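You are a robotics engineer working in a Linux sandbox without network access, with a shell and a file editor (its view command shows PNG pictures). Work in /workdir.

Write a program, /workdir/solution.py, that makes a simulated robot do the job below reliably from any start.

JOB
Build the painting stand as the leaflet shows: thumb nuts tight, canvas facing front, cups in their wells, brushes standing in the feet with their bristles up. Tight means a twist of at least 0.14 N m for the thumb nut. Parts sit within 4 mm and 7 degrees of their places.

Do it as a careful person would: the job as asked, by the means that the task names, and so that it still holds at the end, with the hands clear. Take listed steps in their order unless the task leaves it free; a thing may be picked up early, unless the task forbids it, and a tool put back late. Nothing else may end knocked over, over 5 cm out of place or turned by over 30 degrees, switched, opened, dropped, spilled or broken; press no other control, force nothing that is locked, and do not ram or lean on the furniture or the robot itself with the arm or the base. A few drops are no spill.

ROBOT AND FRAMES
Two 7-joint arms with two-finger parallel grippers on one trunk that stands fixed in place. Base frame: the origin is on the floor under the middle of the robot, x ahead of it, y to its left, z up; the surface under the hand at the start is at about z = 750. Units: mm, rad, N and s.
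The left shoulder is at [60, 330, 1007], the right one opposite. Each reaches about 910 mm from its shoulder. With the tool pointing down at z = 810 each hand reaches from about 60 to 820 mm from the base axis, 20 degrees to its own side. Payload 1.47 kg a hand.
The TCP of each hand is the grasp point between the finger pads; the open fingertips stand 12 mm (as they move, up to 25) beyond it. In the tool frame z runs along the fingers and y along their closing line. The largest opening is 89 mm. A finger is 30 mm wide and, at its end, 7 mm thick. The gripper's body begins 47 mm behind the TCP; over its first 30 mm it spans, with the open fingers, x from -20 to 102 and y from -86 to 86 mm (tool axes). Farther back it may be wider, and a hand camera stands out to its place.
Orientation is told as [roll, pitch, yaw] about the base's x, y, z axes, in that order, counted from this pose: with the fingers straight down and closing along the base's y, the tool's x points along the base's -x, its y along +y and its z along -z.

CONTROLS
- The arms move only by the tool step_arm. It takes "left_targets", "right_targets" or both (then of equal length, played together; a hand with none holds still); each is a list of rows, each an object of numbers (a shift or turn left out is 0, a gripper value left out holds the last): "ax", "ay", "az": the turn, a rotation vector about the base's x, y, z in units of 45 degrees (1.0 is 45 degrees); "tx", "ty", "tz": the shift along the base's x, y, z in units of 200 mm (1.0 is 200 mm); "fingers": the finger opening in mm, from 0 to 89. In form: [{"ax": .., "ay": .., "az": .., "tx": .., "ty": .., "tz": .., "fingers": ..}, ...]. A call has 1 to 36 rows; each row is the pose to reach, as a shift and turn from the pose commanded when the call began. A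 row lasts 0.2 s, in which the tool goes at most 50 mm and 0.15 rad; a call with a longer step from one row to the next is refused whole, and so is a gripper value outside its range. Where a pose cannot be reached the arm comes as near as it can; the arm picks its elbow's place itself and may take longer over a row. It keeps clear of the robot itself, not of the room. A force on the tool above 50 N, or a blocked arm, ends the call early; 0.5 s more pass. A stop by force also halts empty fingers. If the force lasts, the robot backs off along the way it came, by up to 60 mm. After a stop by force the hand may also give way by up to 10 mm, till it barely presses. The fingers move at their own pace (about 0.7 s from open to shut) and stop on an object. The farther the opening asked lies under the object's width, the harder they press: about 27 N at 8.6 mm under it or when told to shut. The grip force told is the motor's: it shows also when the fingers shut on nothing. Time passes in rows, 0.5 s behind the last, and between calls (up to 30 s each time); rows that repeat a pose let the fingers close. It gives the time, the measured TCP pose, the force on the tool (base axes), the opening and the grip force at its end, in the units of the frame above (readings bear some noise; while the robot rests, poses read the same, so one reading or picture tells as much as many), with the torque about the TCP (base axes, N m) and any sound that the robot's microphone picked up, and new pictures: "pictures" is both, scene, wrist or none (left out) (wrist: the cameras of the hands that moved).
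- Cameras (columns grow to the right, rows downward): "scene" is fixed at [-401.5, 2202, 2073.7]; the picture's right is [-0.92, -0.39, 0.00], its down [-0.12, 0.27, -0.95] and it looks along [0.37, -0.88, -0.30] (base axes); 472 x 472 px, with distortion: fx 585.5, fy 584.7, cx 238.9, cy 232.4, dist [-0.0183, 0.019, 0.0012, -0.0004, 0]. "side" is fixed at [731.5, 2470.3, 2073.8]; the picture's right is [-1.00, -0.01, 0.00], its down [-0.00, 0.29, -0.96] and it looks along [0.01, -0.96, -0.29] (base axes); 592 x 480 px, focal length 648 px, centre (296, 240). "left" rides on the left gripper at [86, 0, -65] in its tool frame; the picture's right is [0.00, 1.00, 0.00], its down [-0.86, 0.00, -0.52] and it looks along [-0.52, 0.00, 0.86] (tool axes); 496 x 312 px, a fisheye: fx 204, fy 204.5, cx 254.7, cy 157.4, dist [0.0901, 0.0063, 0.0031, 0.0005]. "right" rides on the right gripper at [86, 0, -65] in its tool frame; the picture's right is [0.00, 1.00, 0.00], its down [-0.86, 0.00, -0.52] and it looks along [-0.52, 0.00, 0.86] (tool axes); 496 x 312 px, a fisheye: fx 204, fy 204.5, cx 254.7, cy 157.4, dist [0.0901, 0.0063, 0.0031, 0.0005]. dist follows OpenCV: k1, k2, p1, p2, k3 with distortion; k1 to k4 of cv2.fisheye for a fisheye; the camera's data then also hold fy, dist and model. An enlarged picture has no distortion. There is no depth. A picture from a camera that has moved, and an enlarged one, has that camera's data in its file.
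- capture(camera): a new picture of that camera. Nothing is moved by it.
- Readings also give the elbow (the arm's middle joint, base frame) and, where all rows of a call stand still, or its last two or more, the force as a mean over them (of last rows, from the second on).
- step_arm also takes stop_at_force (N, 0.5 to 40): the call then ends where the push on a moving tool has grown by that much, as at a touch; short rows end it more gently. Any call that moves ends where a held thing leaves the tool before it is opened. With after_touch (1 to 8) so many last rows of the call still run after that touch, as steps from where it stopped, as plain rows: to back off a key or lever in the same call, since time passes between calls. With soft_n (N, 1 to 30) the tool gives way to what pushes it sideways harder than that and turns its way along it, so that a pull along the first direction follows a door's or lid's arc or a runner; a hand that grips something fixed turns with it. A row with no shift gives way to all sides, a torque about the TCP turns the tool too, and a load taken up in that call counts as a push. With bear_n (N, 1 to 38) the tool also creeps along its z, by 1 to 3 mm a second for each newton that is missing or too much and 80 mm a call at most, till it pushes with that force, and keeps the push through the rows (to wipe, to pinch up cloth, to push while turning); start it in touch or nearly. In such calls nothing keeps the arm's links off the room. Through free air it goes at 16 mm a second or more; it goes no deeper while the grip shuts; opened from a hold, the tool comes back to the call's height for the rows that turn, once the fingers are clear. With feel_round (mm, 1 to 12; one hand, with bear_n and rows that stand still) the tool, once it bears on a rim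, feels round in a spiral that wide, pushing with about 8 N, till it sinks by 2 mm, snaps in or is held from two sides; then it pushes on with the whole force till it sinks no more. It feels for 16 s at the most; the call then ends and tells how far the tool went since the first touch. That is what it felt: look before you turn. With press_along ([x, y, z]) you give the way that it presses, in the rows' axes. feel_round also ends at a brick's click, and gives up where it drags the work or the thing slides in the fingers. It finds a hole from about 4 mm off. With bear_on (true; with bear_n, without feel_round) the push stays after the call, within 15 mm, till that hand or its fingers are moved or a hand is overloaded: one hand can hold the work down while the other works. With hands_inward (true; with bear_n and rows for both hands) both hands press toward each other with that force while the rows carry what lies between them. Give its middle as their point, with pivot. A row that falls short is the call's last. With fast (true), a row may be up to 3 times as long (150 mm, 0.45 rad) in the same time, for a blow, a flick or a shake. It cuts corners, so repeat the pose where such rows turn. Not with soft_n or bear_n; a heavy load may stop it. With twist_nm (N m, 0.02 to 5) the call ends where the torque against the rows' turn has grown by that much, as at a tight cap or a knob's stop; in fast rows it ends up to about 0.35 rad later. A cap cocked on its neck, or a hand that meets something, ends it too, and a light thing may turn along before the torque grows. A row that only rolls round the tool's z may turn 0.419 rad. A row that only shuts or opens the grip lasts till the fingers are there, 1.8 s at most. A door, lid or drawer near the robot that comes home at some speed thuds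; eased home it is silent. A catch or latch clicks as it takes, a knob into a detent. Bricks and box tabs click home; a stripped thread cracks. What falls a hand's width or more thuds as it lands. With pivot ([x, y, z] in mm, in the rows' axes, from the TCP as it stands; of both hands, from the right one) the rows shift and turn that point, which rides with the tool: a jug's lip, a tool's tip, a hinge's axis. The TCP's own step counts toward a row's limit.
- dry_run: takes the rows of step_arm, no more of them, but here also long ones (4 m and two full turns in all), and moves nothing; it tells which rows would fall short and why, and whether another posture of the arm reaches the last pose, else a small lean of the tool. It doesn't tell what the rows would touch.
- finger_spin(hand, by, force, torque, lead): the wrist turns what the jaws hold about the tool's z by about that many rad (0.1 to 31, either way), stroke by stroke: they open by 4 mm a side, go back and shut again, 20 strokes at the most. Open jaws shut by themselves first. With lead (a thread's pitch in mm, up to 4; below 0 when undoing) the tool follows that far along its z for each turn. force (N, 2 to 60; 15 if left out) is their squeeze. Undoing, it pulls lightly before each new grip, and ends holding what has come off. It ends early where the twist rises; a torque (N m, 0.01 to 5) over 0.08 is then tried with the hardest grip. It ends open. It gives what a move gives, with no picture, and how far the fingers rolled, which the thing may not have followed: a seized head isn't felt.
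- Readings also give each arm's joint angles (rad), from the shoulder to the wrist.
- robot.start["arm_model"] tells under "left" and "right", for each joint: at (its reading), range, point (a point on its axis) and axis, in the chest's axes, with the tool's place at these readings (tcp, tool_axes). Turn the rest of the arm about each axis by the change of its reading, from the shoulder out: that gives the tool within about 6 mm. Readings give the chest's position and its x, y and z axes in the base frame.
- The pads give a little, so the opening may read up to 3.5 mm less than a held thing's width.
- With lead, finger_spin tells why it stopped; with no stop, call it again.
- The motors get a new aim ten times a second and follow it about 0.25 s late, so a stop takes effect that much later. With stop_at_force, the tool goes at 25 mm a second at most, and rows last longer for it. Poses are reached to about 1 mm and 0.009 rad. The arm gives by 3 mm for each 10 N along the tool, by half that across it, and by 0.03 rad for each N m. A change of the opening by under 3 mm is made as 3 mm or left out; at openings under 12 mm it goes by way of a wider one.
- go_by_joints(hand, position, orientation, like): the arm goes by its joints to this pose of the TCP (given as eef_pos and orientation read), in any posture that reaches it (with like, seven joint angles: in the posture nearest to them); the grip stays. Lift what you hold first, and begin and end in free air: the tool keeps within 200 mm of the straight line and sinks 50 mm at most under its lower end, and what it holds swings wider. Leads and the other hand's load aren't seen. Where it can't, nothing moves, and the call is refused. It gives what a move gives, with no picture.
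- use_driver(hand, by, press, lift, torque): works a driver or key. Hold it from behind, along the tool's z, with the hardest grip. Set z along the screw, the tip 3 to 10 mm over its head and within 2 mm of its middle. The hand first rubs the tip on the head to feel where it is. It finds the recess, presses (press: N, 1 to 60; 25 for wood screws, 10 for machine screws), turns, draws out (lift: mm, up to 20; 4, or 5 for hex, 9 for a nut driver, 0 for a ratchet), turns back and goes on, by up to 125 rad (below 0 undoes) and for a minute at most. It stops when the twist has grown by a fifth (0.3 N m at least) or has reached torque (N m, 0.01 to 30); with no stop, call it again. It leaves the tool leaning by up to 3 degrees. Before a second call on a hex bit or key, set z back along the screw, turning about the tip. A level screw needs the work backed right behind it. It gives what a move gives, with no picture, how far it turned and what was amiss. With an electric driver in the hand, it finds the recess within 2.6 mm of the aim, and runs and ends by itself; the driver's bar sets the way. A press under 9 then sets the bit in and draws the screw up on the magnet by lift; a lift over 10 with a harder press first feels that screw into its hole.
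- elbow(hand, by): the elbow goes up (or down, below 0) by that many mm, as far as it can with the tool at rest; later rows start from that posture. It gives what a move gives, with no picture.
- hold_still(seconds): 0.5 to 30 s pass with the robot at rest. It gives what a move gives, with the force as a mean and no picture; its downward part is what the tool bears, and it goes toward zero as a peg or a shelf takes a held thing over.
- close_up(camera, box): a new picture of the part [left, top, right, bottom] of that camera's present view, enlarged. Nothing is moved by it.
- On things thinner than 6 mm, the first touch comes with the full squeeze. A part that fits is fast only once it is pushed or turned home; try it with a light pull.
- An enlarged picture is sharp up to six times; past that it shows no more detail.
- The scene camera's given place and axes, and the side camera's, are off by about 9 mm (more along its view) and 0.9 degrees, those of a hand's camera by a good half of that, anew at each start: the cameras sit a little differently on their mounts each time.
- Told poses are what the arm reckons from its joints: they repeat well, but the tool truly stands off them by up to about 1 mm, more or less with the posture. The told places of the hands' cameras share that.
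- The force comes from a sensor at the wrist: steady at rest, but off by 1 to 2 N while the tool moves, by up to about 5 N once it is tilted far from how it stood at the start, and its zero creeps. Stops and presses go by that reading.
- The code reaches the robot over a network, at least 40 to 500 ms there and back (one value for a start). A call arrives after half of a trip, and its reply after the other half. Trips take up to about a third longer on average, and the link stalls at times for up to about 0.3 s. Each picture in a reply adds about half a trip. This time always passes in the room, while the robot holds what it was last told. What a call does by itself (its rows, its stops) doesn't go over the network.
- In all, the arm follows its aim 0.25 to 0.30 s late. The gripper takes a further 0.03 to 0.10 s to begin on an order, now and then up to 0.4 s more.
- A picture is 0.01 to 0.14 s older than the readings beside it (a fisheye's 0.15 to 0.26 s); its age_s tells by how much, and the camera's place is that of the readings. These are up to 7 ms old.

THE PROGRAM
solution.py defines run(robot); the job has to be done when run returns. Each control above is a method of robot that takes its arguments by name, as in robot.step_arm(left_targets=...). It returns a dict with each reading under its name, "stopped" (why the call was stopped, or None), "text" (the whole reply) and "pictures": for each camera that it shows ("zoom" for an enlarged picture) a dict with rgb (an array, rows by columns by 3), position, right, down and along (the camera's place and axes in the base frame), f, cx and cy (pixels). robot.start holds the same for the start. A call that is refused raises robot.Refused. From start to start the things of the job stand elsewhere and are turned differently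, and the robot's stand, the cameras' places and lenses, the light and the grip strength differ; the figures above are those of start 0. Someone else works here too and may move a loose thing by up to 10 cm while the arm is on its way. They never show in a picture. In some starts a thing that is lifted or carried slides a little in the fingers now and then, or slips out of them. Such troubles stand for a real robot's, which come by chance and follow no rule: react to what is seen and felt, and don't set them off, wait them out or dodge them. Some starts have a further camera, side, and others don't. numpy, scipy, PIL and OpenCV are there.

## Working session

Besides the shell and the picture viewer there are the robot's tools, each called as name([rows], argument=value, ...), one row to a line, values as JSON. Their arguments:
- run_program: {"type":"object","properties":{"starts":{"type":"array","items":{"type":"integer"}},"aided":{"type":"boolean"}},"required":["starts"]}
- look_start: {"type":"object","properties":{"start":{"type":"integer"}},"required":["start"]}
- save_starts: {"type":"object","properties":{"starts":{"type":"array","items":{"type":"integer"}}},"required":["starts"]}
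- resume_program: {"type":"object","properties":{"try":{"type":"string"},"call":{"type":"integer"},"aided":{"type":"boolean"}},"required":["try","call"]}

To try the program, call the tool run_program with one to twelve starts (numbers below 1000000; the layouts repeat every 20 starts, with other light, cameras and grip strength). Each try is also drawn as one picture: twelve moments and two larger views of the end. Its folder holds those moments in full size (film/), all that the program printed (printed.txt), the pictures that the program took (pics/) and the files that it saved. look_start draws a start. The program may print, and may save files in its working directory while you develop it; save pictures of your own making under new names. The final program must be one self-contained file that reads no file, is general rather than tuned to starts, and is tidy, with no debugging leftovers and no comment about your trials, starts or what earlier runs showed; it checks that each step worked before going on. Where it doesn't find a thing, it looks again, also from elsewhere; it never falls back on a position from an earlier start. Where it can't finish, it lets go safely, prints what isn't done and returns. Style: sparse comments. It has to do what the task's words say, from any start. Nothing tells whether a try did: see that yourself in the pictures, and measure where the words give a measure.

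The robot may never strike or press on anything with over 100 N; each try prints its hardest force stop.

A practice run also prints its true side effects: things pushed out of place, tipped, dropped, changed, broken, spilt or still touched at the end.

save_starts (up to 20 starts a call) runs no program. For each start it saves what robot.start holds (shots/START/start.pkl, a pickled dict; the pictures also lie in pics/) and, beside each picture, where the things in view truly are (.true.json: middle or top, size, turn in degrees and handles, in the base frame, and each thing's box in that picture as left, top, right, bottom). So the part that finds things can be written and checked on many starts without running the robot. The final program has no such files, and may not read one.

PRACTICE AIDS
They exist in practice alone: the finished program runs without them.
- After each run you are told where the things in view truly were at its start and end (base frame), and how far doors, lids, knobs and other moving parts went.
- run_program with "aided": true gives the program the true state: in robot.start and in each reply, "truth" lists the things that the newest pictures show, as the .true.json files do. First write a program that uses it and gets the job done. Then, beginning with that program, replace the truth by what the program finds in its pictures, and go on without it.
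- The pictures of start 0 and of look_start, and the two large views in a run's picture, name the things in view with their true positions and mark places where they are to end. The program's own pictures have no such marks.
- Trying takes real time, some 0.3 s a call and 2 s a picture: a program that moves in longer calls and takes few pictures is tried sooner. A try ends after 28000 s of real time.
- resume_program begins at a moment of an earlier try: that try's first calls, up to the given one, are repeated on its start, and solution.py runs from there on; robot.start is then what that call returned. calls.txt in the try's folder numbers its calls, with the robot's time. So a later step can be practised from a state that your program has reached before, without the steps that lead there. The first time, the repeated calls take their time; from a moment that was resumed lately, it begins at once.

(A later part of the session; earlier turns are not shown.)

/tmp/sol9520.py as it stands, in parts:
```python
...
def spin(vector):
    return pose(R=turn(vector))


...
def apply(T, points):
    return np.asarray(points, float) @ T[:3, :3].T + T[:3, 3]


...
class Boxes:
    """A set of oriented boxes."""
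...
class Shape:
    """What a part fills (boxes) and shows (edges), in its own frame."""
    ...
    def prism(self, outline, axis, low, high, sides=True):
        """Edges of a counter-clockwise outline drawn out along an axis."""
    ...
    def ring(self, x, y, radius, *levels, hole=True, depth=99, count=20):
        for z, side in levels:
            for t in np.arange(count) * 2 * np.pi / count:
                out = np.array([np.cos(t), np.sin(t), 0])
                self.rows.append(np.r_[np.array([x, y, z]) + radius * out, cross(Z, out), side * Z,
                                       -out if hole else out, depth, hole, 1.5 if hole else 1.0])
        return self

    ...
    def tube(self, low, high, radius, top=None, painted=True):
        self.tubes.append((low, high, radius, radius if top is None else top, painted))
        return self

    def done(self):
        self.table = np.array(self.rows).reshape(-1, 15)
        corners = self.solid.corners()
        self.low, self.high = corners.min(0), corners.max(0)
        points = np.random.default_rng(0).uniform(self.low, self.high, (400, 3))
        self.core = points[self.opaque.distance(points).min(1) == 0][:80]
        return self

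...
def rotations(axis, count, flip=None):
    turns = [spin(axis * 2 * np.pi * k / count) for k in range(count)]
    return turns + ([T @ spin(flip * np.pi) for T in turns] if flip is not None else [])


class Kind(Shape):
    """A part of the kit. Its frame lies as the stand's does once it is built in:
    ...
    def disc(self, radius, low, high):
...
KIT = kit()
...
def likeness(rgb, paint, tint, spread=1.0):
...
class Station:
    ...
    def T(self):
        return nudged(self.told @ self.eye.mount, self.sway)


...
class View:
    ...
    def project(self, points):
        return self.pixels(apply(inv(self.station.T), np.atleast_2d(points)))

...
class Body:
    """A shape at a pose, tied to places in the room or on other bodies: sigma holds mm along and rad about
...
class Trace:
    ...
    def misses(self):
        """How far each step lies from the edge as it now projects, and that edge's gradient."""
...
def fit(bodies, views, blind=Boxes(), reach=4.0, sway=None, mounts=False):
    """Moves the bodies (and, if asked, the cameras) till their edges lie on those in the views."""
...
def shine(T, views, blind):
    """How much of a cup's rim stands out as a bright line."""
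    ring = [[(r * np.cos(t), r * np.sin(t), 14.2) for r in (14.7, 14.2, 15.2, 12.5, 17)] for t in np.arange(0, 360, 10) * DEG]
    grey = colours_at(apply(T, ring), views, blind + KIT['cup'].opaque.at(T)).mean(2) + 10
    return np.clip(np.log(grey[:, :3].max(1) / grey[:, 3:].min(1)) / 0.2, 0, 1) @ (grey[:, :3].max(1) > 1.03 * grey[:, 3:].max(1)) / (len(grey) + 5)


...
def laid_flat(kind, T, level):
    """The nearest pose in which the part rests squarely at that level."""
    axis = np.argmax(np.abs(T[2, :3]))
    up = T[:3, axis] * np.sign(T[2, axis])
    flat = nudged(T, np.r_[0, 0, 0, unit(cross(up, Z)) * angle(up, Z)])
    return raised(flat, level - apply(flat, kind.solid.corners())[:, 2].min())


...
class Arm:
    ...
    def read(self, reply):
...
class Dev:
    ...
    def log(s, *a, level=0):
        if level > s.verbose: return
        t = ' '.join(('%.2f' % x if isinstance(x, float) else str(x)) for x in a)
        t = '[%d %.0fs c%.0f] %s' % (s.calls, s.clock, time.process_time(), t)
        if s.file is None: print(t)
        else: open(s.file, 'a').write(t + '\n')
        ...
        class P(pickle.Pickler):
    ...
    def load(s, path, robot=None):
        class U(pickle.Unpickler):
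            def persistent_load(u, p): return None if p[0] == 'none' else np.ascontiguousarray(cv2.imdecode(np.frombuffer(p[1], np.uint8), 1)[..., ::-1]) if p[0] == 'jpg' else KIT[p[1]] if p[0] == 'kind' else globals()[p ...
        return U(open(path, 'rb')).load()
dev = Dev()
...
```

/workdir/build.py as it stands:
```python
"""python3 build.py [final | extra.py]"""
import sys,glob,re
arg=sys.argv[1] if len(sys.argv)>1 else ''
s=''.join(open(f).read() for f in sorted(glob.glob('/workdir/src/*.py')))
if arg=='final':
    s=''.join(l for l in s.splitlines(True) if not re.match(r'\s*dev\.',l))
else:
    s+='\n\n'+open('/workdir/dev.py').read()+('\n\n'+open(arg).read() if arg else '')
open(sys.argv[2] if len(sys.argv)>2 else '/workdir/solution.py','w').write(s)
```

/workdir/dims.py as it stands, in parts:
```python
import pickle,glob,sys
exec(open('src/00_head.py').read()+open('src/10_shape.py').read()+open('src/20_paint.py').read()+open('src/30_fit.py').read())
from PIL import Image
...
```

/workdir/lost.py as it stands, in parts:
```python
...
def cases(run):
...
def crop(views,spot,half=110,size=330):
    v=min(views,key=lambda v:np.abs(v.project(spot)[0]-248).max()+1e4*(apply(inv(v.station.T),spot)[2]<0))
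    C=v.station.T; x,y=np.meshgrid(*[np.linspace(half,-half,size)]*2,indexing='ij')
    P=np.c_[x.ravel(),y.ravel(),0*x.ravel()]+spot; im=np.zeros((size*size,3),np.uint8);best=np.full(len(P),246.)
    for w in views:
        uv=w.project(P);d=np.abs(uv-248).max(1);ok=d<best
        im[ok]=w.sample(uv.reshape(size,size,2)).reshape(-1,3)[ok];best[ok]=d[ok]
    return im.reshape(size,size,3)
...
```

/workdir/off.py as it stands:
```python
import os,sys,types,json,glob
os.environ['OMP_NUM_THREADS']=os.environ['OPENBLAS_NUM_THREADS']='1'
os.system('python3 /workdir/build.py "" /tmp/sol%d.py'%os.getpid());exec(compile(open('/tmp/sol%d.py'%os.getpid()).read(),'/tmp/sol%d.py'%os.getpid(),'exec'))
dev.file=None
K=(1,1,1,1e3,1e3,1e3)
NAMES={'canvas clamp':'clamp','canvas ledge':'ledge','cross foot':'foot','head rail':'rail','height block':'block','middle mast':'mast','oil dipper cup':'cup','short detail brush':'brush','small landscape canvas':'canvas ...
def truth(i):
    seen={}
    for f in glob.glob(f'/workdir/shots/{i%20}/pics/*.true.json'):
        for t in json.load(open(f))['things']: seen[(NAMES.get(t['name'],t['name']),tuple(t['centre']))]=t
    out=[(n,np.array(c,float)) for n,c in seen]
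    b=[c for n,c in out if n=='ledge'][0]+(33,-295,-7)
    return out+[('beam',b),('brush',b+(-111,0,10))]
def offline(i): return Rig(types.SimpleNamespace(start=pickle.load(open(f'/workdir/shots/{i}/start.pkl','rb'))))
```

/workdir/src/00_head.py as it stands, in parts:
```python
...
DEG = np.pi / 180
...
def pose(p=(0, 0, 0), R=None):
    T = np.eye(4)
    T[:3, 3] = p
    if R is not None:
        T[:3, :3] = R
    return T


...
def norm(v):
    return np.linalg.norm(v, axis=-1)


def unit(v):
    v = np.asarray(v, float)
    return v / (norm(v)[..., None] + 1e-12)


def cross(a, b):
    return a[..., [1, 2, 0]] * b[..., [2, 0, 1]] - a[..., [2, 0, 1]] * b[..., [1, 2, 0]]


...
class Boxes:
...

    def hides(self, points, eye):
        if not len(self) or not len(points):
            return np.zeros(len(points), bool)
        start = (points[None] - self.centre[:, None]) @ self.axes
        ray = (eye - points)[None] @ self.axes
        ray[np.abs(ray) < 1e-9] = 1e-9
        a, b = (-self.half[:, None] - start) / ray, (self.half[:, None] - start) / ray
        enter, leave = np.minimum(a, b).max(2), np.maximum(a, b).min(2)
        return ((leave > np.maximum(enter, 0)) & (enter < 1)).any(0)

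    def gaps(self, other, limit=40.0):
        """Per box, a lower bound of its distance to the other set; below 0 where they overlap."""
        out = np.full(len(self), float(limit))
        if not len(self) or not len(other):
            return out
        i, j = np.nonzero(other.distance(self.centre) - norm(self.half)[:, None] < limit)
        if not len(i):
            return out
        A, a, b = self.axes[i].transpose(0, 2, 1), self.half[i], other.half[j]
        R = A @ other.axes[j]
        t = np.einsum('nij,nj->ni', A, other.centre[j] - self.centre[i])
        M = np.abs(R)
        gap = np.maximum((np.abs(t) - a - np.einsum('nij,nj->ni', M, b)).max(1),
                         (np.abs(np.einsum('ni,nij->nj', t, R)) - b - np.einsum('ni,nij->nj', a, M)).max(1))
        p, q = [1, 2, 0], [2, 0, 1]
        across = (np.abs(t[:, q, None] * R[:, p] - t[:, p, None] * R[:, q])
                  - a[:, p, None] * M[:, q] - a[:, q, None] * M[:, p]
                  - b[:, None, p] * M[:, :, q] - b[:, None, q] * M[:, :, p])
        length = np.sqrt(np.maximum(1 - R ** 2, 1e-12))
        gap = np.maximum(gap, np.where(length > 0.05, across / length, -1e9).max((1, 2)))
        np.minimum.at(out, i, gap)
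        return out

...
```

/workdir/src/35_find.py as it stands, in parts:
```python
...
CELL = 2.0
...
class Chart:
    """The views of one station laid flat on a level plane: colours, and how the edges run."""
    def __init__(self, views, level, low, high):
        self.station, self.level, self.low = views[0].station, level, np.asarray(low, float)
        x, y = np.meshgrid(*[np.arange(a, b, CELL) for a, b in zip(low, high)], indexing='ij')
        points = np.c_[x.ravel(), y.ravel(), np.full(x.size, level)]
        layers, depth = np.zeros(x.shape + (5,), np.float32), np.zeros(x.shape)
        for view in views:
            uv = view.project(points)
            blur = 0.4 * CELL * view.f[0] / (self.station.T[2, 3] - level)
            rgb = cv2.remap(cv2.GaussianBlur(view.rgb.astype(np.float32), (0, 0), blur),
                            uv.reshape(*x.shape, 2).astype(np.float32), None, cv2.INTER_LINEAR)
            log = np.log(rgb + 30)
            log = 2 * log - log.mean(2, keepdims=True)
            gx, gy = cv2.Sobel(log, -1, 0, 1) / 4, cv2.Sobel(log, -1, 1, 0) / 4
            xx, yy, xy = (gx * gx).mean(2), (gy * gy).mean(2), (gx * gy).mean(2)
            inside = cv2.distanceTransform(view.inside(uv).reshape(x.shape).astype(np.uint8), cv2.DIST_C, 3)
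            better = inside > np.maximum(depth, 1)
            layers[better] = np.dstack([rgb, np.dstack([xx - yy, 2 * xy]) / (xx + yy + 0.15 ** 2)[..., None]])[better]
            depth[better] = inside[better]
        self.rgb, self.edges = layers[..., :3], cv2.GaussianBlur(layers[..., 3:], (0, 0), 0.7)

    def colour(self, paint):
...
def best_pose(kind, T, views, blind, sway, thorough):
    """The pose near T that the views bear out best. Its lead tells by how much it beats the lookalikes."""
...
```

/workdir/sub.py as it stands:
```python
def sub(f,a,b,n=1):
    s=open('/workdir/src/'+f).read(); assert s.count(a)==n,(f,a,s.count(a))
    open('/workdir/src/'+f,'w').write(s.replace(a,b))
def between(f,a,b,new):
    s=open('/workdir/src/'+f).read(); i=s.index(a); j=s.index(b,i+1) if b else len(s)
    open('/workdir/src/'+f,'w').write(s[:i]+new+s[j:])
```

```bash
cd /workdir && cp -r src src_024 && cat > p.py <<'E'
from sub import *
between('00_head.py','    def hides(self, points, eye):','    def gaps(self','''    def crossings(self, points, eye):
        """Per box, point and axis: at what share of the way to the eye the box's two faces are passed."""
        start = (points[None] - self.centre[:, None]) @ self.axes
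        ray = (eye - points)[None] @ self.axes
        ray[np.abs(ray) < 1e-9] = 1e-9
        a, b = (-self.half[:, None] - start) / ray, (self.half[:, None] - start) / ray
        return np.minimum(a, b), np.maximum(a, b)

    def hides(self, points, eye):
        if not len(self) or not len(points):
            return np.zeros(len(points), bool)
        enter, leave = self.crossings(points, eye)
        enter = enter.max(2)
        return ((leave.min(2) > np.maximum(enter, 0)) & (enter < 1)).any(0)

    def first_hits(self, points, eye):
        """Per point, the height at which a look at it from the eye first meets a box, and the number of that face."""
        share, face = np.zeros((2, len(points)))
        for k in range(len(self)):
            (enter,), (leave,) = self[[k]].crossings(points, eye)
            last = functools.reduce(np.minimum, leave.T)
            nearer = (last > functools.reduce(np.maximum, enter.T, share)) & (last < 1)
            share[nearer], face[nearer] = last[nearer], 3 * k + leave[nearer].argmin(1)
        return points[:, 2] + share * (eye[2] - points[:, 2]), face

''')
sub('35_find.py','''        points = np.c_[x.ravel(), y.ravel(), np.full(x.size, level)]
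''','''        self.points = points = np.c_[x.ravel(), y.ravel(), np.full(x.size, level)]
''')
sub('35_find.py','''        self.rgb, self.edges = layers[..., :3], cv2.GaussianBlur(layers[..., 3:], (0, 0), 0.7)
''','''        self.rgb, self.edges, self.shown = layers[..., :3], cv2.GaussianBlur(layers[..., 3:], (0, 0), 0.7), depth > 3
''')
E
PYTHONPATH=. python3 p.py
cat > src/36_hunt.py <<'E'


# ---------------------------------------------------------------- parts that lie in any odd way

BLURS = (3.0, 1.5, 0.5)


@functools.cache
def hull_of(kind):
    """A part's rough edges: points, the normals of the two faces at each, and the length that each stands for."""
    a, b, c = kind.high - np.abs(kind.heart) * Z
    outline = ([(a * np.cos(t), a * np.sin(t)) for t in np.arange(0, 360, 45) * DEG] if kind.round
               else [(-a, -b), (a, -b), (a, b), (-a, b)])
    table = np.array(Shape(kind.paint, max(a, b, c) / 6).prism(outline, 2, -c, c).rows)
    return table[:, :3] + kind.heart, table[:, 6:9], table[:, 9:12], table[:, 14] ** 2 / (table[:, 14] ** 2).sum()


class Clues:
    """The edges and colours in a chart that the known things don't account for."""

    def __init__(self, chart, kind, known, board):
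        self.kind, self.eye, size = kind, chart.station.T[:3, 3], chart.shown.shape
        self.points = chart.points
        top, face = (known + chart.station.blind).first_hits(self.eye + 1.2 * (chart.points - self.eye), self.eye)
        self.top = top.reshape(size)
        seams = cv2.morphologyEx(face.reshape(size), cv2.MORPH_GRADIENT, np.ones((3, 3))) > 0
        bare = (cv2.dilate((seams | (self.top > board + 1)).astype(np.uint8), np.ones((5, 5))) == 0) & chart.shown
        paint = chart.colour(kind.paint)
        if kind.paint in ('steel', 'linen'):
            grey = np.log(chart.rgb.mean(2) + 5)
            usual = np.where(self.top > board - 4, *[np.median(grey[zone]) if zone.any() else 0 for zone in
                                                      (bare & (self.top > board - 4), bare & (self.top < board - 4))])
            paint = np.maximum(paint, np.clip((grey - usual - 0.15) / 0.2, 0, 1) * likeness(chart.rgb, kind.paint, chart.station.eye.tint))
        edges = chart.edges * (~seams & chart.shown)[..., None]
        self.odds = (paint * bare * 3 + norm(edges)).ravel() ** 2
        self.layers = {}
        for blur in BLURS:
            wide = cv2.GaussianBlur(edges, (0, 0), blur) * np.hypot(1, 0.7 * blur) @ (1, 1j)
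            self.layers[blur] = wide.ravel(), cv2.GaussianBlur((paint - 0.3) * bare, (0, 0), blur).ravel()
        (x, y), deep = (self.eye[:2] - chart.low) / CELL, (self.eye[2] - chart.level) / CELL
        self.lens = np.array([(deep, 0, -x), (0, deep, -y), (0, 0, -1)]) @ pose(-self.eye)[:3]

    def cell(self, spots):
        rows, columns = self.top.shape
        return np.clip(spots.real + 0.5, 0, rows - 1).astype(int) * columns + np.clip(spots.imag + 0.5, 0, columns - 1).astype(int)

    def merits(self, poses, blur):
        """How well the part's outline would suit the clues at each of the poses."""
        points, first, second, lengths = hull_of(self.kind)
        eyes = ((self.eye - poses[:, :3, 3])[:, None] @ poses[:, :3, :3])[:, 0]
        facing, other = (eyes @ n.T > (points * n).sum(1) for n in (first, second))
        k, j = np.nonzero(facing != other)
        lenses = (self.lens @ poses).astype(np.float32)
        ends = [(lenses @ np.c_[p, np.ones(len(p))].T.astype(np.float32))[k, :, j].T
                for p in (points, points + unit(cross(first, second)))]
        spots, ahead = ((u + 1j * v) / np.maximum(w, 30) for u, v, w in ends)
        step = np.abs(ahead - spots) + 1e-6
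        out = (ahead - spots) / step * np.where(facing[k, j], -1j, 1j)
        edges, paint = self.layers[blur]
        at = self.cell(spots)
        suits = ((edges[at] * np.conj(out * out)).real - 0.15 + 0.6 * paint[self.cell(spots - 1.2 * out)]
                 - 0.3 * np.maximum(paint[self.cell(spots + (2 + blur) * out)], 0))
        seen = self.eye[2] - ends[0][2] > self.top.ravel()[at] - 4
        return np.bincount(k, suits * seen * lengths[j] * np.minimum(step * CELL, 1), len(poses))


def strewn(clue, known, count, random):
    """Random poses at which the part would cover one of the clues and lie on the known things."""
    points, low = hull_of(clue.kind)[0], clue.points[0]
    heights = known.first_hits(clue.points - 60 * Z, low + 1e5 * Z)[0].reshape(clue.top.shape)
    faces = Rotation.create_group('O').as_matrix()
    area = 1 / (np.abs(faces[:, 2]) @ clue.kind.high)
    leans = random.normal(size=(count, 3)) * (1, 1, 0) * random.choice((0, 0.15, 0.4, 0.9), (count, 1))
    R = ((Rotation.from_rotvec(random.uniform(-np.pi, np.pi, (count, 1)) * Z) * Rotation.from_rotvec(leans)).as_matrix()
         @ faces[random.choice(24, count, p=area / area.sum())])
    rays = clue.points[random.choice(len(clue.odds), count, p=clue.odds / clue.odds.sum())] - clue.eye
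    hull = points[::2] @ R.transpose(0, 2, 1)
    pins = hull[np.arange(count), random.integers(hull.shape[1], size=count)]
    perched, place = random.random(count) < 0.75, rays + clue.eye - pins
    for _ in range(3):
        under = heights.ravel()[clue.cell((place[:, None] + hull - low) @ (1, 1j, 0) / CELL)]
        z = (np.where(perched[:, None], under, np.median(under, 1, keepdims=True)) - hull[..., 2]).max(1)
        place = clue.eye + rays * ((z + pins[:, 2] - clue.eye[2]) / rays[:, 2])[:, None] - pins
    return np.concatenate([np.concatenate([R, place[..., None]], 2), np.tile(np.eye(4)[3:], (count, 1, 1))], 1)


def fittest(kind, poses, merits, count, apart):
    """The best poses that lie apart from each other."""
    shapes = np.c_[poses[:, :3, 3], ((poses[:, :3, :3] * kind.high ** 2) @ poses[:, :3, :3].transpose(0, 2, 1)).reshape(-1, 9) / (2 * norm(kind.high))]
    left, kept = np.argsort(-merits)[:20 * count], []
    while len(left) and len(kept) < count:
        kept.append(left[0])
        left = left[norm(shapes[left] - shapes[left[0]]) > apart]
    return poses[kept]


def hunt(kind, charts, known, board):
    """Rough poses, the best first, at which the part might lie, however it has fallen."""
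    random, clues = np.random.default_rng(len(charts)), [Clues(chart, kind, known, board) for chart in charts]

    def merits(poses, blur):
        return np.concatenate([sum(clue.merits(some, blur) for clue in clues) for some in np.array_split(poses, len(poses) // 2000 + 1)])

    poses = np.concatenate([strewn(clue, known, 12000, random) for clue in clues])
    levers = np.maximum(np.sqrt(norm(kind.high) ** 2 - kind.high ** 2), 12)
    for blur, count in zip(BLURS, (150, 60, 24)):
        poses = fittest(kind, poses, merits(poses, blur), count, 5 * blur + 4)
        for _ in range(14):
            twists = random.normal(size=(len(poses), 24, 6)) * blur * random.lognormal(-0.2, 0.8, (len(poses), 24, 6))
            twists[:, 0] = 0
            tries = np.repeat(poses, 24, 0)
            tries[:, :3, :3] = tries[:, :3, :3] @ Rotation.from_rotvec(twists.reshape(-1, 6)[:, 3:] / levers).as_matrix()
            tries[:, :3, 3] += twists.reshape(-1, 6)[:, :3]
            poses = tries[24 * np.arange(len(poses)) + merits(tries, blur).reshape(-1, 24).argmax(1)]
    poses = fittest(kind, poses, merits(poses, BLURS[-1]), 6, 10)
    dev.log('hunt', kind.name, *[f'{T[:3, 3].round()} {m:.2f}' for T, m in zip(poses, merits(poses, BLURS[-1]))], level=1)
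    return poses
E
cat > t_h.py <<'E'
exec(open('/workdir/lost.py').read().split("if __name__")[0])
where={'024_0_236':(544,213),'024_1_128':(548,-35),'024_1_3808':(562,-175),'024_2_1388':(618,-188),'024_3_269':(490,74),'024_4_690':(449,111),'024_4_2232':(520,-313),'024_6_115':(428,98),'024_11_230':(426,-30),'024_11_1187':(489,-176),'024_13_807':(617,-164),'024_13_2429':(478,-148),'024_13_2739':(461,100),'024_18_545':(644,-157),'024_6_748':(427,36)}
for name,kind,near,fs,fo in cases(24):
    if name in where and (len(sys.argv)<2 or name[4:] in sys.argv):
        rig,sights=dev.load(fs[0]); t=time.process_time()
        charts=[Chart(s,rig.middle[2]+10,s[0].station.T[:2,3]-(250,230),s[0].station.T[:2,3]+(330,230)) for s in sights if s]
        blind=rig.blind(); P=hunt(KIT[kind],charts,blind+rig.props,rig.middle[2]); t=time.process_time()-t
        bs=[best_pose(KIT[kind],T,sum(sights,[]),blind,(0.4,0.0007),False) for T in P[:4]]
        print(name,kind,where[name],'%.0fs'%t,*['%s>%s %.2f/%.0f'%(T[:3,3].round().astype(int),b.T[:3,3].round().astype(int),b.score,b.count) for T,b in zip(P,bs)],flush=True)
E
python3 t_h.py
```

```text
024_0_236 post (544, 213) 2s [537 251 779]>[537 250 783] 0.80/352 [545 212 781]>[540 236 780] 0.85/370 [541 235 775]>[544 213 783] 0.86/420 [545 213 775]>[544 213 781] 0.89/401
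024_1_128 foot (548, -35) 2s [538 -30 798]>[537 -30 799] 0.91/650 [536 -36 782]>[537 -30 798] 0.84/631 [535 -24 781]>[535 -25 787] 0.51/453 [384  58 768]>[384  56 770] -0.48/421
024_1_3808 cup (562, -175) 3s [ 566 -181  794]>[ 564 -182  797] -0.07/138 [ 705 -170  780]>[ 709 -165  772] 0.37/126 [381  -5 765]>[382  -8 767] 0.18/186 [387  -2 786]>[387  -3 787] 0.17/258
024_2_1388 cup (618, -188) 2s [ 620 -193  772]>[ 621 -190  770] 0.08/482 [567 -80 850]>[568 -78 852] -0.25/125 [461  70 762]>[462  70 762] 0.13/171 [ 630 -198  758]>[ 630 -196  758] 0.19/84
024_3_269 post (490, 74) 2s [489  90 797]>[489  70 796] 0.93/363 [489  60 819]>[490  61 823] 0.75/401 [489  66 794]>[490  65 790] 0.69/332 [489  37 777]>[490  40 781] 0.67/368
024_4_690 rail (449, 111) 2s [437 106 810]>[437 105 809] 0.97/552 [438  96 791]>[437 105 807] 0.87/557 [437  97 818]>[438  97 818] 0.50/612 [436 109 818]>[436 106 817] 0.55/593
024_4_2232 cup (520, -313) 3s [ 519 -317  774]>[ 519 -314  770] 0.21/169 [ 468 -178  847]>[ 468 -179  847] -0.23/108 [359 -81 758]>[359 -81 757] 0.52/42 [362 -33 771]>[363 -35 773] 0.04/360
024_6_115 foot (428, 98) 2s [439  63 805]>[438  61 800] 0.94/465 [390 279 822]>[390 281 823] 0.28/527 [389 298 780]>[389 298 779] 0.29/317 [389 279 796]>[388 281 795] 0.26/559
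024_6_748 post (427, 36) 2s [461  63 831]>[460  67 831] 0.31/373 [460  44 837]>[460  47 833] 0.34/365 [464  67 814]>[464  71 818] 0.34/376 [452  61 876]>[457  77 857] 0.43/380
024_11_230 foot (426, -30) 2s [440 -31 795]>[439 -31 796] 0.89/741 [406 364 806]>[404 365 806] 0.66/258 [205 354 795]>[204 355 794] -0.22/192 [183 307 753]>[182 314 750] -0.25/111
024_11_1187 canvas (489, -176) 2s [ 490 -172  781]>[ 490 -171  784] 0.68/336 [ 492 -172  796]>[ 490 -171  784] 0.68/336 [ 489 -171  798]>[ 490 -171  784] 0.68/336 [ 490 -192  789]>[ 491 -191  791] 0.30/358
024_13_807 canvas (617, -164) 2s [ 616 -164  789]>[ 616 -164  790] 0.64/332 [676  18 843]>[677  15 846] 0.32/210 [685 142 822]>[688 144 815] 0.41/181 [689  21 814]>[688  18 821] 0.31/231
024_13_2429 cup (478, -148) 2s [ 599 -229  784]>[ 600 -229  782] 0.14/164 [ 584 -188  810]>[ 584 -188  808] 0.15/164 [ 480 -151  777]>[ 478 -149  772] 0.32/188 [628 -96 786]>[630 -95 786] 0.12/332
024_13_2739 brush (461, 100) 3s [484 103 825]>[480 102 821] 0.92/240 [635 -32 806]>[637 -36 805] -0.00/219 [651 -40 774]>[654 -39 769] 0.02/167 [647  -4 783]>[646   6 787] 0.11/238
024_18_545 canvas (644, -157) 2s [ 646 -162  801]>[ 646 -161  802] 0.62/375 [ 644 -162  815]>[ 639 -160  821] 0.27/383 [469 243 889]>[468 240 889] 0.07/171 [ 541 -264  828]>[ 540 -267  826] 0.12/258
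```

```bash
cd /workdir && cat > t_p.py <<'E'
exec(open('/workdir/lost.py').read().split("if __name__")[0])
where={'024_1_3808':(562,-175),'024_2_1388':(618,-188),'024_4_2232':(520,-313),'024_13_2429':(478,-148)}
ims=[]
for name,kind,near,fs,fo in cases(24):
    if name in where:
        rig,sights=dev.load(fs[0]); 
        charts=[Chart(s,rig.middle[2]+10,s[0].station.T[:2,3]-(250,230),s[0].station.T[:2,3]+(330,230)) for s in sights if s]
        blind=rig.blind(); P=hunt(KIT[kind],charts,blind+rig.props,rig.middle[2])
        T=min(P,key=lambda T:norm(T[:2,3]-where[name])); T=laid_flat(KIT['cup'],T,rig.middle[2])
        b=best_pose(KIT[kind],T,sum(sights,[]),blind,(0.4,0.0007),False); print(name,b.T[:3,3],b.T[2,:3],b.score,shine(b.T,sum(sights,[]),blind))
        row=[]
        for t in sorted(b.traces,key=lambda t:-len(t.P))[:4]:
            v=t.view; c=v.project(b.T[:3,3])[0].astype(int); im=cv2.resize(cv2.copyMakeBorder(v.rgb,60,60,60,60,0)[c[1]:c[1]+120,c[0]:c[0]+120],None,fx=3,fy=3,interpolation=cv2.INTER_CUBIC)
            m=t.misses()[0]; ok=((np.abs(m)<np.maximum(1.3,.25*t.scale)[:,None])*t.merit).max(1)>0.15
            for (x,y),o in zip((v.project(apply(b.T,t.P))-c+60.5)*3,ok): cv2.circle(im,(int(x),int(y)),1,(0,255,0) if o else (255,0,255),-1)
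            row.append(im)
        ims.append(np.hstack(row+[0*row[0]]*(4-len(row))))
Image.fromarray(np.vstack(ims)).resize((1100,1100)).save('v/a.png')
E
python3 t_p.py
```

```text
024_1_3808 [ 562.57 -176.88  774.56] [-1.    0.    0.02] 0.5042910379465861 0.019237516445229808Traceback (most recent call last):
  File "/workdir/t_p.py", line 13, in <module>
    v=t.view; c=v.project(b.T[:3,3])[0].astype(int); im=cv2.resize(cv2.copyMakeBorder(v.rgb,60,60,60,60,0)[c[1]:c[1]+120,c[0]:c[0]+120],None,fx=3,fy=3,interpolation=cv2.INTER_CUBIC)
                                                        ~~~~~~~~~~^^^^^^^^^^^^^^^^^^^^^^^^^^^^^^^^^^^^^^^^^^^^^^^^^^^^^^^^^^^^^^^^^^^^^^^^^^^^^^^^^^^^^^^^^^^^^^^^^^^^^^^^^^^^^^^^^^^
cv2.error: OpenCV(4.12.0) /io/opencv/modules/imgproc/src/resize.cpp:4208: error: (-215:Assertion failed) !ssize.empty() in function 'resize'
```

View /workdir/v/a.png

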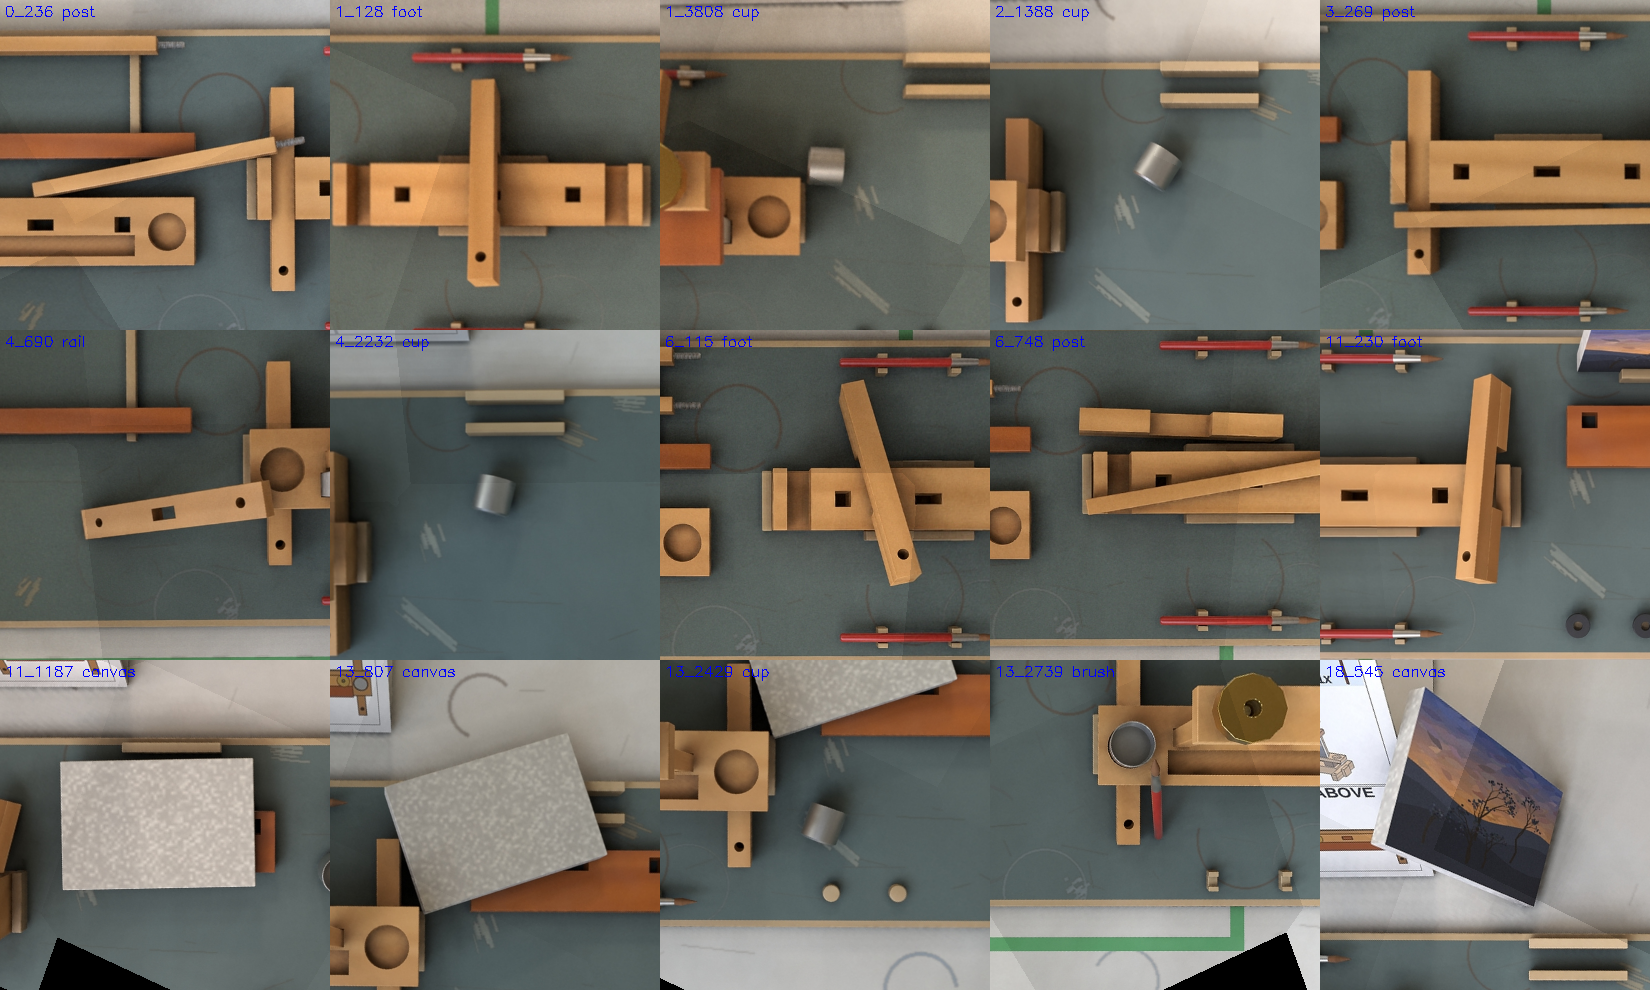

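```bash
cd /workdir && sed -i 's/for t in sorted(b.traces,key=lambda t:-len(t.P))\[:4\]:/for t in sorted([t for t in b.traces if t.view.inside(t.view.project(b.T[:3,3]))[0]],key=lambda t:-len(t.P))[:3]:/; s/(4-len(row))/(3-len(row))/; s/resize((1100,1100))/resize((810,1080))/' t_p.py && python3 t_p.py
```

```text
024_1_3808 [ 562.57 -176.88  774.56] [-1.    0.    0.02] 0.5042910379465861 0.019237516445229808
024_2_1388 [ 620.2  -189.5   772.62] [ 0.02  0.08 -1.  ] 0.3170618769168467 0.0
024_4_2232 [ 519.44 -315.2   779.15] [ 0.02 -0.99  0.14] 0.12360543003629904 0.0024226593558303606
024_13_2429 [ 477.37 -149.27  770.79] [ 0.   -1.    0.08] 0.31996903456632236 0.017246461358486568
```

View /workdir/v/a.png

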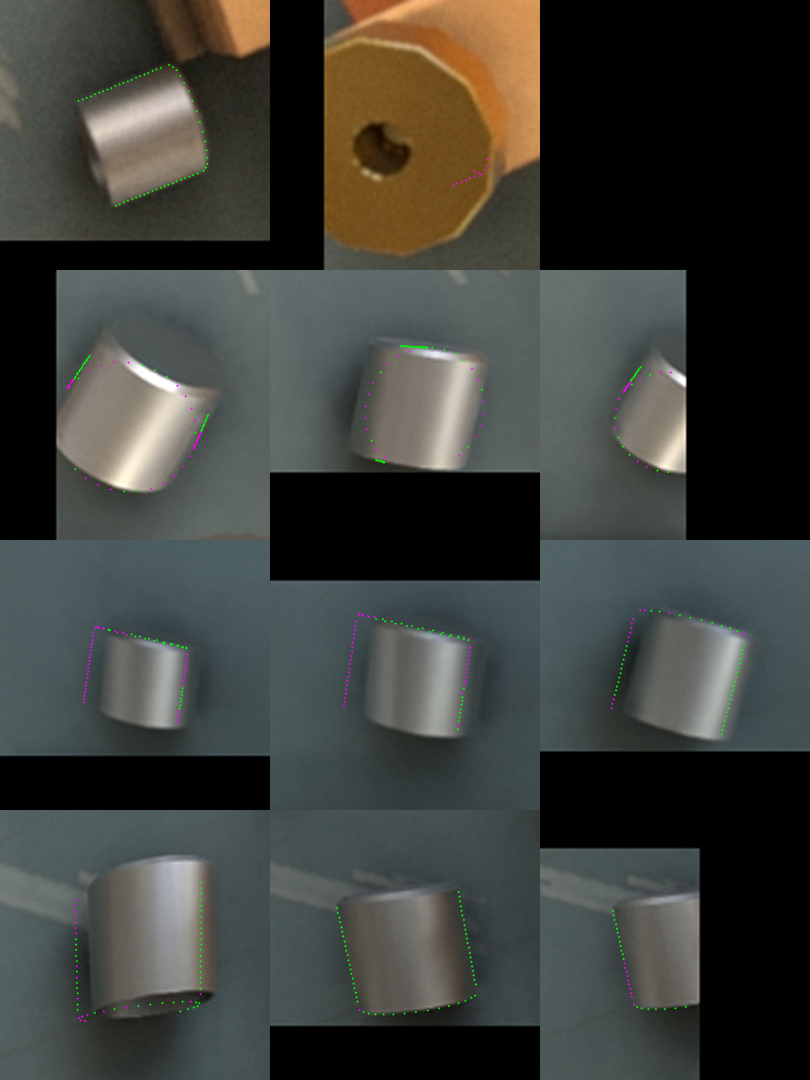

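```bash
cd /workdir && awk -F'[][ ]' '$2>=1645 && $2<=1830' runs/024_start9/log.txt | grep -v "feel\|calib" | cut -c1-230 | head -40; ls runs/024_start9/d1[67]*; ls runs/024_start2/d1[12][0-9][0-9]* | sed -n 8,22p
```

```text
[1645 2191s c309] DROP nut L 67.37 at [ 548. -143.  862.] w 17.60
[1645 2191s c309] TROUBLE right nut dropped on purpose
[1646 2192s c309] search nut [ 548.44 -142.85  761.85]
[1665 2207s c310] found nut [ 566.02 -171.44  769.34] [ 0. -0. -1.] 0.86 0.04 True False
[1671 2218s c311] after right washer [ -0.46   0.04   2.25 -18.71  10.77   0.01] [0.91] [0.0, 0.0, 0.52, 0.89, 0.41, 0.82, 0.74, 0.0] [ -0.46 -66.07 222.16]
[1671 2218s c311] ===== right nut
[1680 2235s c313] inspect nut [  -0.55   -0.74   -4.19 3101.    493.59  -13.76] 0.70 0.02 False
[1680 2235s c313] plan nut left direct cost 4.42 tip [-0. -0.  0.] w 26.00 pick z [-0.01 -0.   -1.  ] put z [ 0. -0. -1.] x [0.5  0.87 0.  ] up [-0.   -0.01  1.  ] [ 0. -0.  1.]
[1688 2248s c313] take nut [ 0.4  -0.14 -0.15  4.13 -1.16  0.08] 0.77
[1691 2253s c313] down None [ 0.26 -0.05 -0.01 -2.33 -0.34  0.54] [-0.5  0.1 -0.4]
[1692 2254s c313] gripped 26.90 [-0.8  0.2 -0.3] [ 0.   -0.1  -0.02]
[1693 2256s c313] lifted 26.90 [-0.6 -0.3 -1. ] [ 0.06 -0.12 -0.02]
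[1698 2261s c314] measure [0.76, 0.76] nut [  0.1   0.5  -0.5  18.6 -11.    0.3] 0.76 mast [-0.4 -0.3 -1.3 -1.4 -3.2 -6. ] 0.76 post [ 0.2 -0.4 -1.7  2.4 -1.   0.6] 0.87 clamp [ 0.4 -0.5 -1.9  4.  -2.4  2.6] 0.52 rail [-0.6 -0.6 -
[1702 2270s c314] watched True [ 625.1  -62.4 1061.8] [-0.    0.69 -0.72]
[1708 2272s c317] measure [0.62, 0.6, 0.59] nut [ -0.1   0.1   0.3 -20.3  12.6   0.1] 0.62 canvas [ 0.9  2.3  2.1 10.2 -3.  -3.1] 0.00 mast [ 0.9  1.6  2.1  8.2 -0.9  0.5] 0.73 post [ 0.7  2.2  1.5 10.2 -3.6 -2.1] 0.69 clamp [ 0.3
[1708 2272s c317] off [0.21 1.31 1.31] [16.73 -9.55  1.42]
[1714 2278s c320] measure [0.6, 0.58, 0.59] nut [-0.3 -0.6 -0.6 -0.6 -0.   0.4] 0.60 canvas [ 0.  -0.1 -0.8  2.4 -3.  -0.7] 0.00 mast [ 0.1 -0.3 -0.4 -1.  -3.1 -1.3] 0.53 post [-0.  -0.3 -0.7  1.6 -2.8 -0.9] 0.76 clamp [-0.1 -0.7 
[1714 2278s c320] off [0.32 0.31 0.18] [ 7.2  -7.09  1.04]
[1717 2287s c320] descent False left -2.78 home 5.00 [0.  0.3 0.3] [ 0.03 -0.1  -0.02]
[1720 2359s c320] spun the grip shut on nothing 4.82 14.00  -0.42]
[1723 2363s c320] TROUBLE right nut the right nut does not get tight
[1726 2368s c321] after right washer [-0.83 -0.41 -1.67 -5.39 -7.67 -0.02] [0.05, 0.07, 0.05] [0.0, 0.78, 0.47, 0.09, 0.85, 0.0, 0.0, 0.0] [ -0.87 -66.62 220.91]
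[1733 2377s c323] after right washer [  0.1    0.54  -0.03 -10.79 -10.11  -0.06] [0.08, 0.05, 0.06] [0.0, 0.81, 0.53, 0.35, 0.82, 0.0, 0.0, 0.0] [ -0.87 -66.62 220.91]
[1733 2377s c323] TROUBLE noted the right washer has left its place
[1733 2377s c323] ===== right washer
[1741 2390s c324] inspect washer [ 0.  0. -6.  0.  0.  0.] -0.80 inf False
[1748 2398s c325] inspect washer [ 0.  0. -6.  0.  0.  0.] -0.80 inf False
[1748 2398s c325] search washer [624.42  54.06 761.85]
[1806 2455s c334] found washer [770.6  109.24 751.27] [-0.78  0.01  0.62] 0.68 inf False False
[1816 2479s c335] inspect washer [ -5.61   0.03 -10.06  -9.82  22.66  12.87] 0.18 inf False
[1816 2479s c335] search washer [770.6  109.24 761.85]
runs/024_start9/d1609_measure.jpg
runs/024_start9/d1619_measure.jpg
runs/024_start9/d1632_after.jpg
runs/024_start9/d1637_take.jpg
runs/024_start9/d1671_after.jpg
runs/024_start9/d1680_inspect.jpg
runs/024_start9/d1688_take.jpg
runs/024_start9/d1698_measure.jpg
runs/024_start9/d1708_measure.jpg
runs/024_start9/d1714_measure.jpg
runs/024_start9/d1726_after.jpg
runs/024_start9/d1733_after.jpg
runs/024_start9/d1741_inspect.jpg
runs/024_start9/d1748_inspect.jpg
runs/024_start2/d1161_take.jpg
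runs/024_start2/d1191_after.jpg
runs/024_start2/d1195_take.jpg
runs/024_start2/d1199_after.jpg
runs/024_start2/d1206_inspect.jpg
runs/024_start2/d1211_take.jpg
runs/024_start2/d1221_measure.jpg
runs/024_start2/d1226_take.jpg
runs/024_start2/d1242_measure.jpg
runs/024_start2/d1251_measure.jpg
runs/024_start2/d1257_measure.jpg
runs/024_start2/d1269_after.jpg
runs/024_start2/d1274_take.jpg
```

```bash
cd /workdir && cat > t_p.py <<'E'
from PIL import Image
fs=['runs/024_start9/d1680_inspect.jpg','runs/024_start2/d1206_inspect.jpg']
ims=[Image.open(f) for f in fs]+[Image.open('runs/024_start9/d1688_take.jpg')]
M=Image.new('RGB',(1500,1000))
k=0
for im in ims:
    for j in range(im.width//496):
        c=im.crop((j*496+98,98,j*496+398,398)).resize((500,500),Image.LANCZOS); M.paste(c,(k//2*500,k%2*500)); k+=1
M.resize((1200,800)).save('v/a.png')
E
python3 t_p.py
```

```text
(no output)
```

View /workdir/v/a.png

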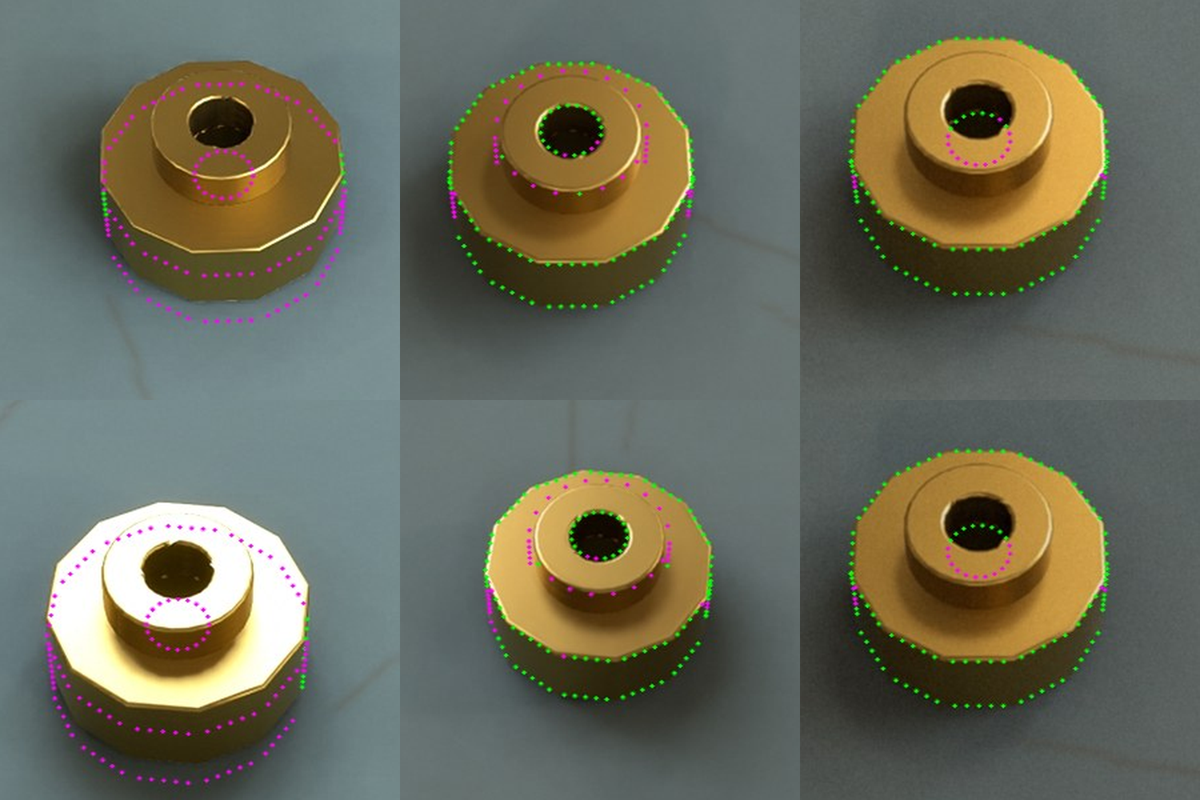

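```bash
cd /workdir && cat > t_p.py <<'E'
exec(open('/workdir/off.py').read())
def mk(r,z,top=7.5):
    nut = Kind('nut', 'brass', 45, rotations(Z, 12), (Z, X), 1.5).disc(13, z, top).disc(r, -7.5, z)
    nut.prism([(13.5 * np.cos(t), 13.5 * np.sin(t)) for t in (np.arange(12) + 0.5) * 30 * DEG], 2, z, top, False)
    nut.ring(0, 0, 3.2, (top, 1), (-7.5, -1)).ring(0, 0, r, (-7.5, -1), hole=False, depth=5)
    nut.tube(z, top, 13.2).tube(-7.5, z, r); return nut.done()
for f in ('runs/024_start9/k1688_take.pkl','runs/024_start2/k1211_take.pkl'):
    plan,views=dev.load(f); rig=plan.arm.rig; T=plan.start
    if T[2,2]>0: T=laid_flat(KIT['nut'],T@spin(np.pi*X),rig.middle[2])
    for z in (-2.5,-2,-1.5):
        out=[]
        for r in (6.8,7.1,7.4,7.7,8):
            b=Body(mk(r,z),T,(3,3,1,.01,.01,.2)); fit([b],views,Boxes(),3); out.append('%.1f:%.2f(%.1f)'%(r,b.score,b.T[2,3]-rig.middle[2]))
        print(z,*out)
E
python3 t_p.py
```

```text
-2.5 6.8:0.80(8.0) 7.1:0.83(8.1) 7.4:0.83(8.0) 7.7:0.81(8.1) 8.0:0.74(8.0)
-2 6.8:0.81(8.0) 7.1:0.84(8.0) 7.4:0.83(8.0) 7.7:0.80(7.9) 8.0:0.73(8.0)
-1.5 6.8:0.81(8.7) 7.1:0.79(8.6) 7.4:0.79(8.6) 7.7:0.76(8.3) 8.0:0.65(8.3)
-2.5 6.8:0.77(8.3) 7.1:0.82(8.4) 7.4:0.81(8.4) 7.7:0.77(8.4) 8.0:0.70(8.3)
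-2 6.8:0.79(8.4) 7.1:0.83(8.4) 7.4:0.82(8.4) 7.7:0.78(8.3) 8.0:0.71(8.4)
-1.5 6.8:0.77(9.0) 7.1:0.79(8.9) 7.4:0.79(8.9) 7.7:0.74(8.7) 8.0:0.61(9.5)
```

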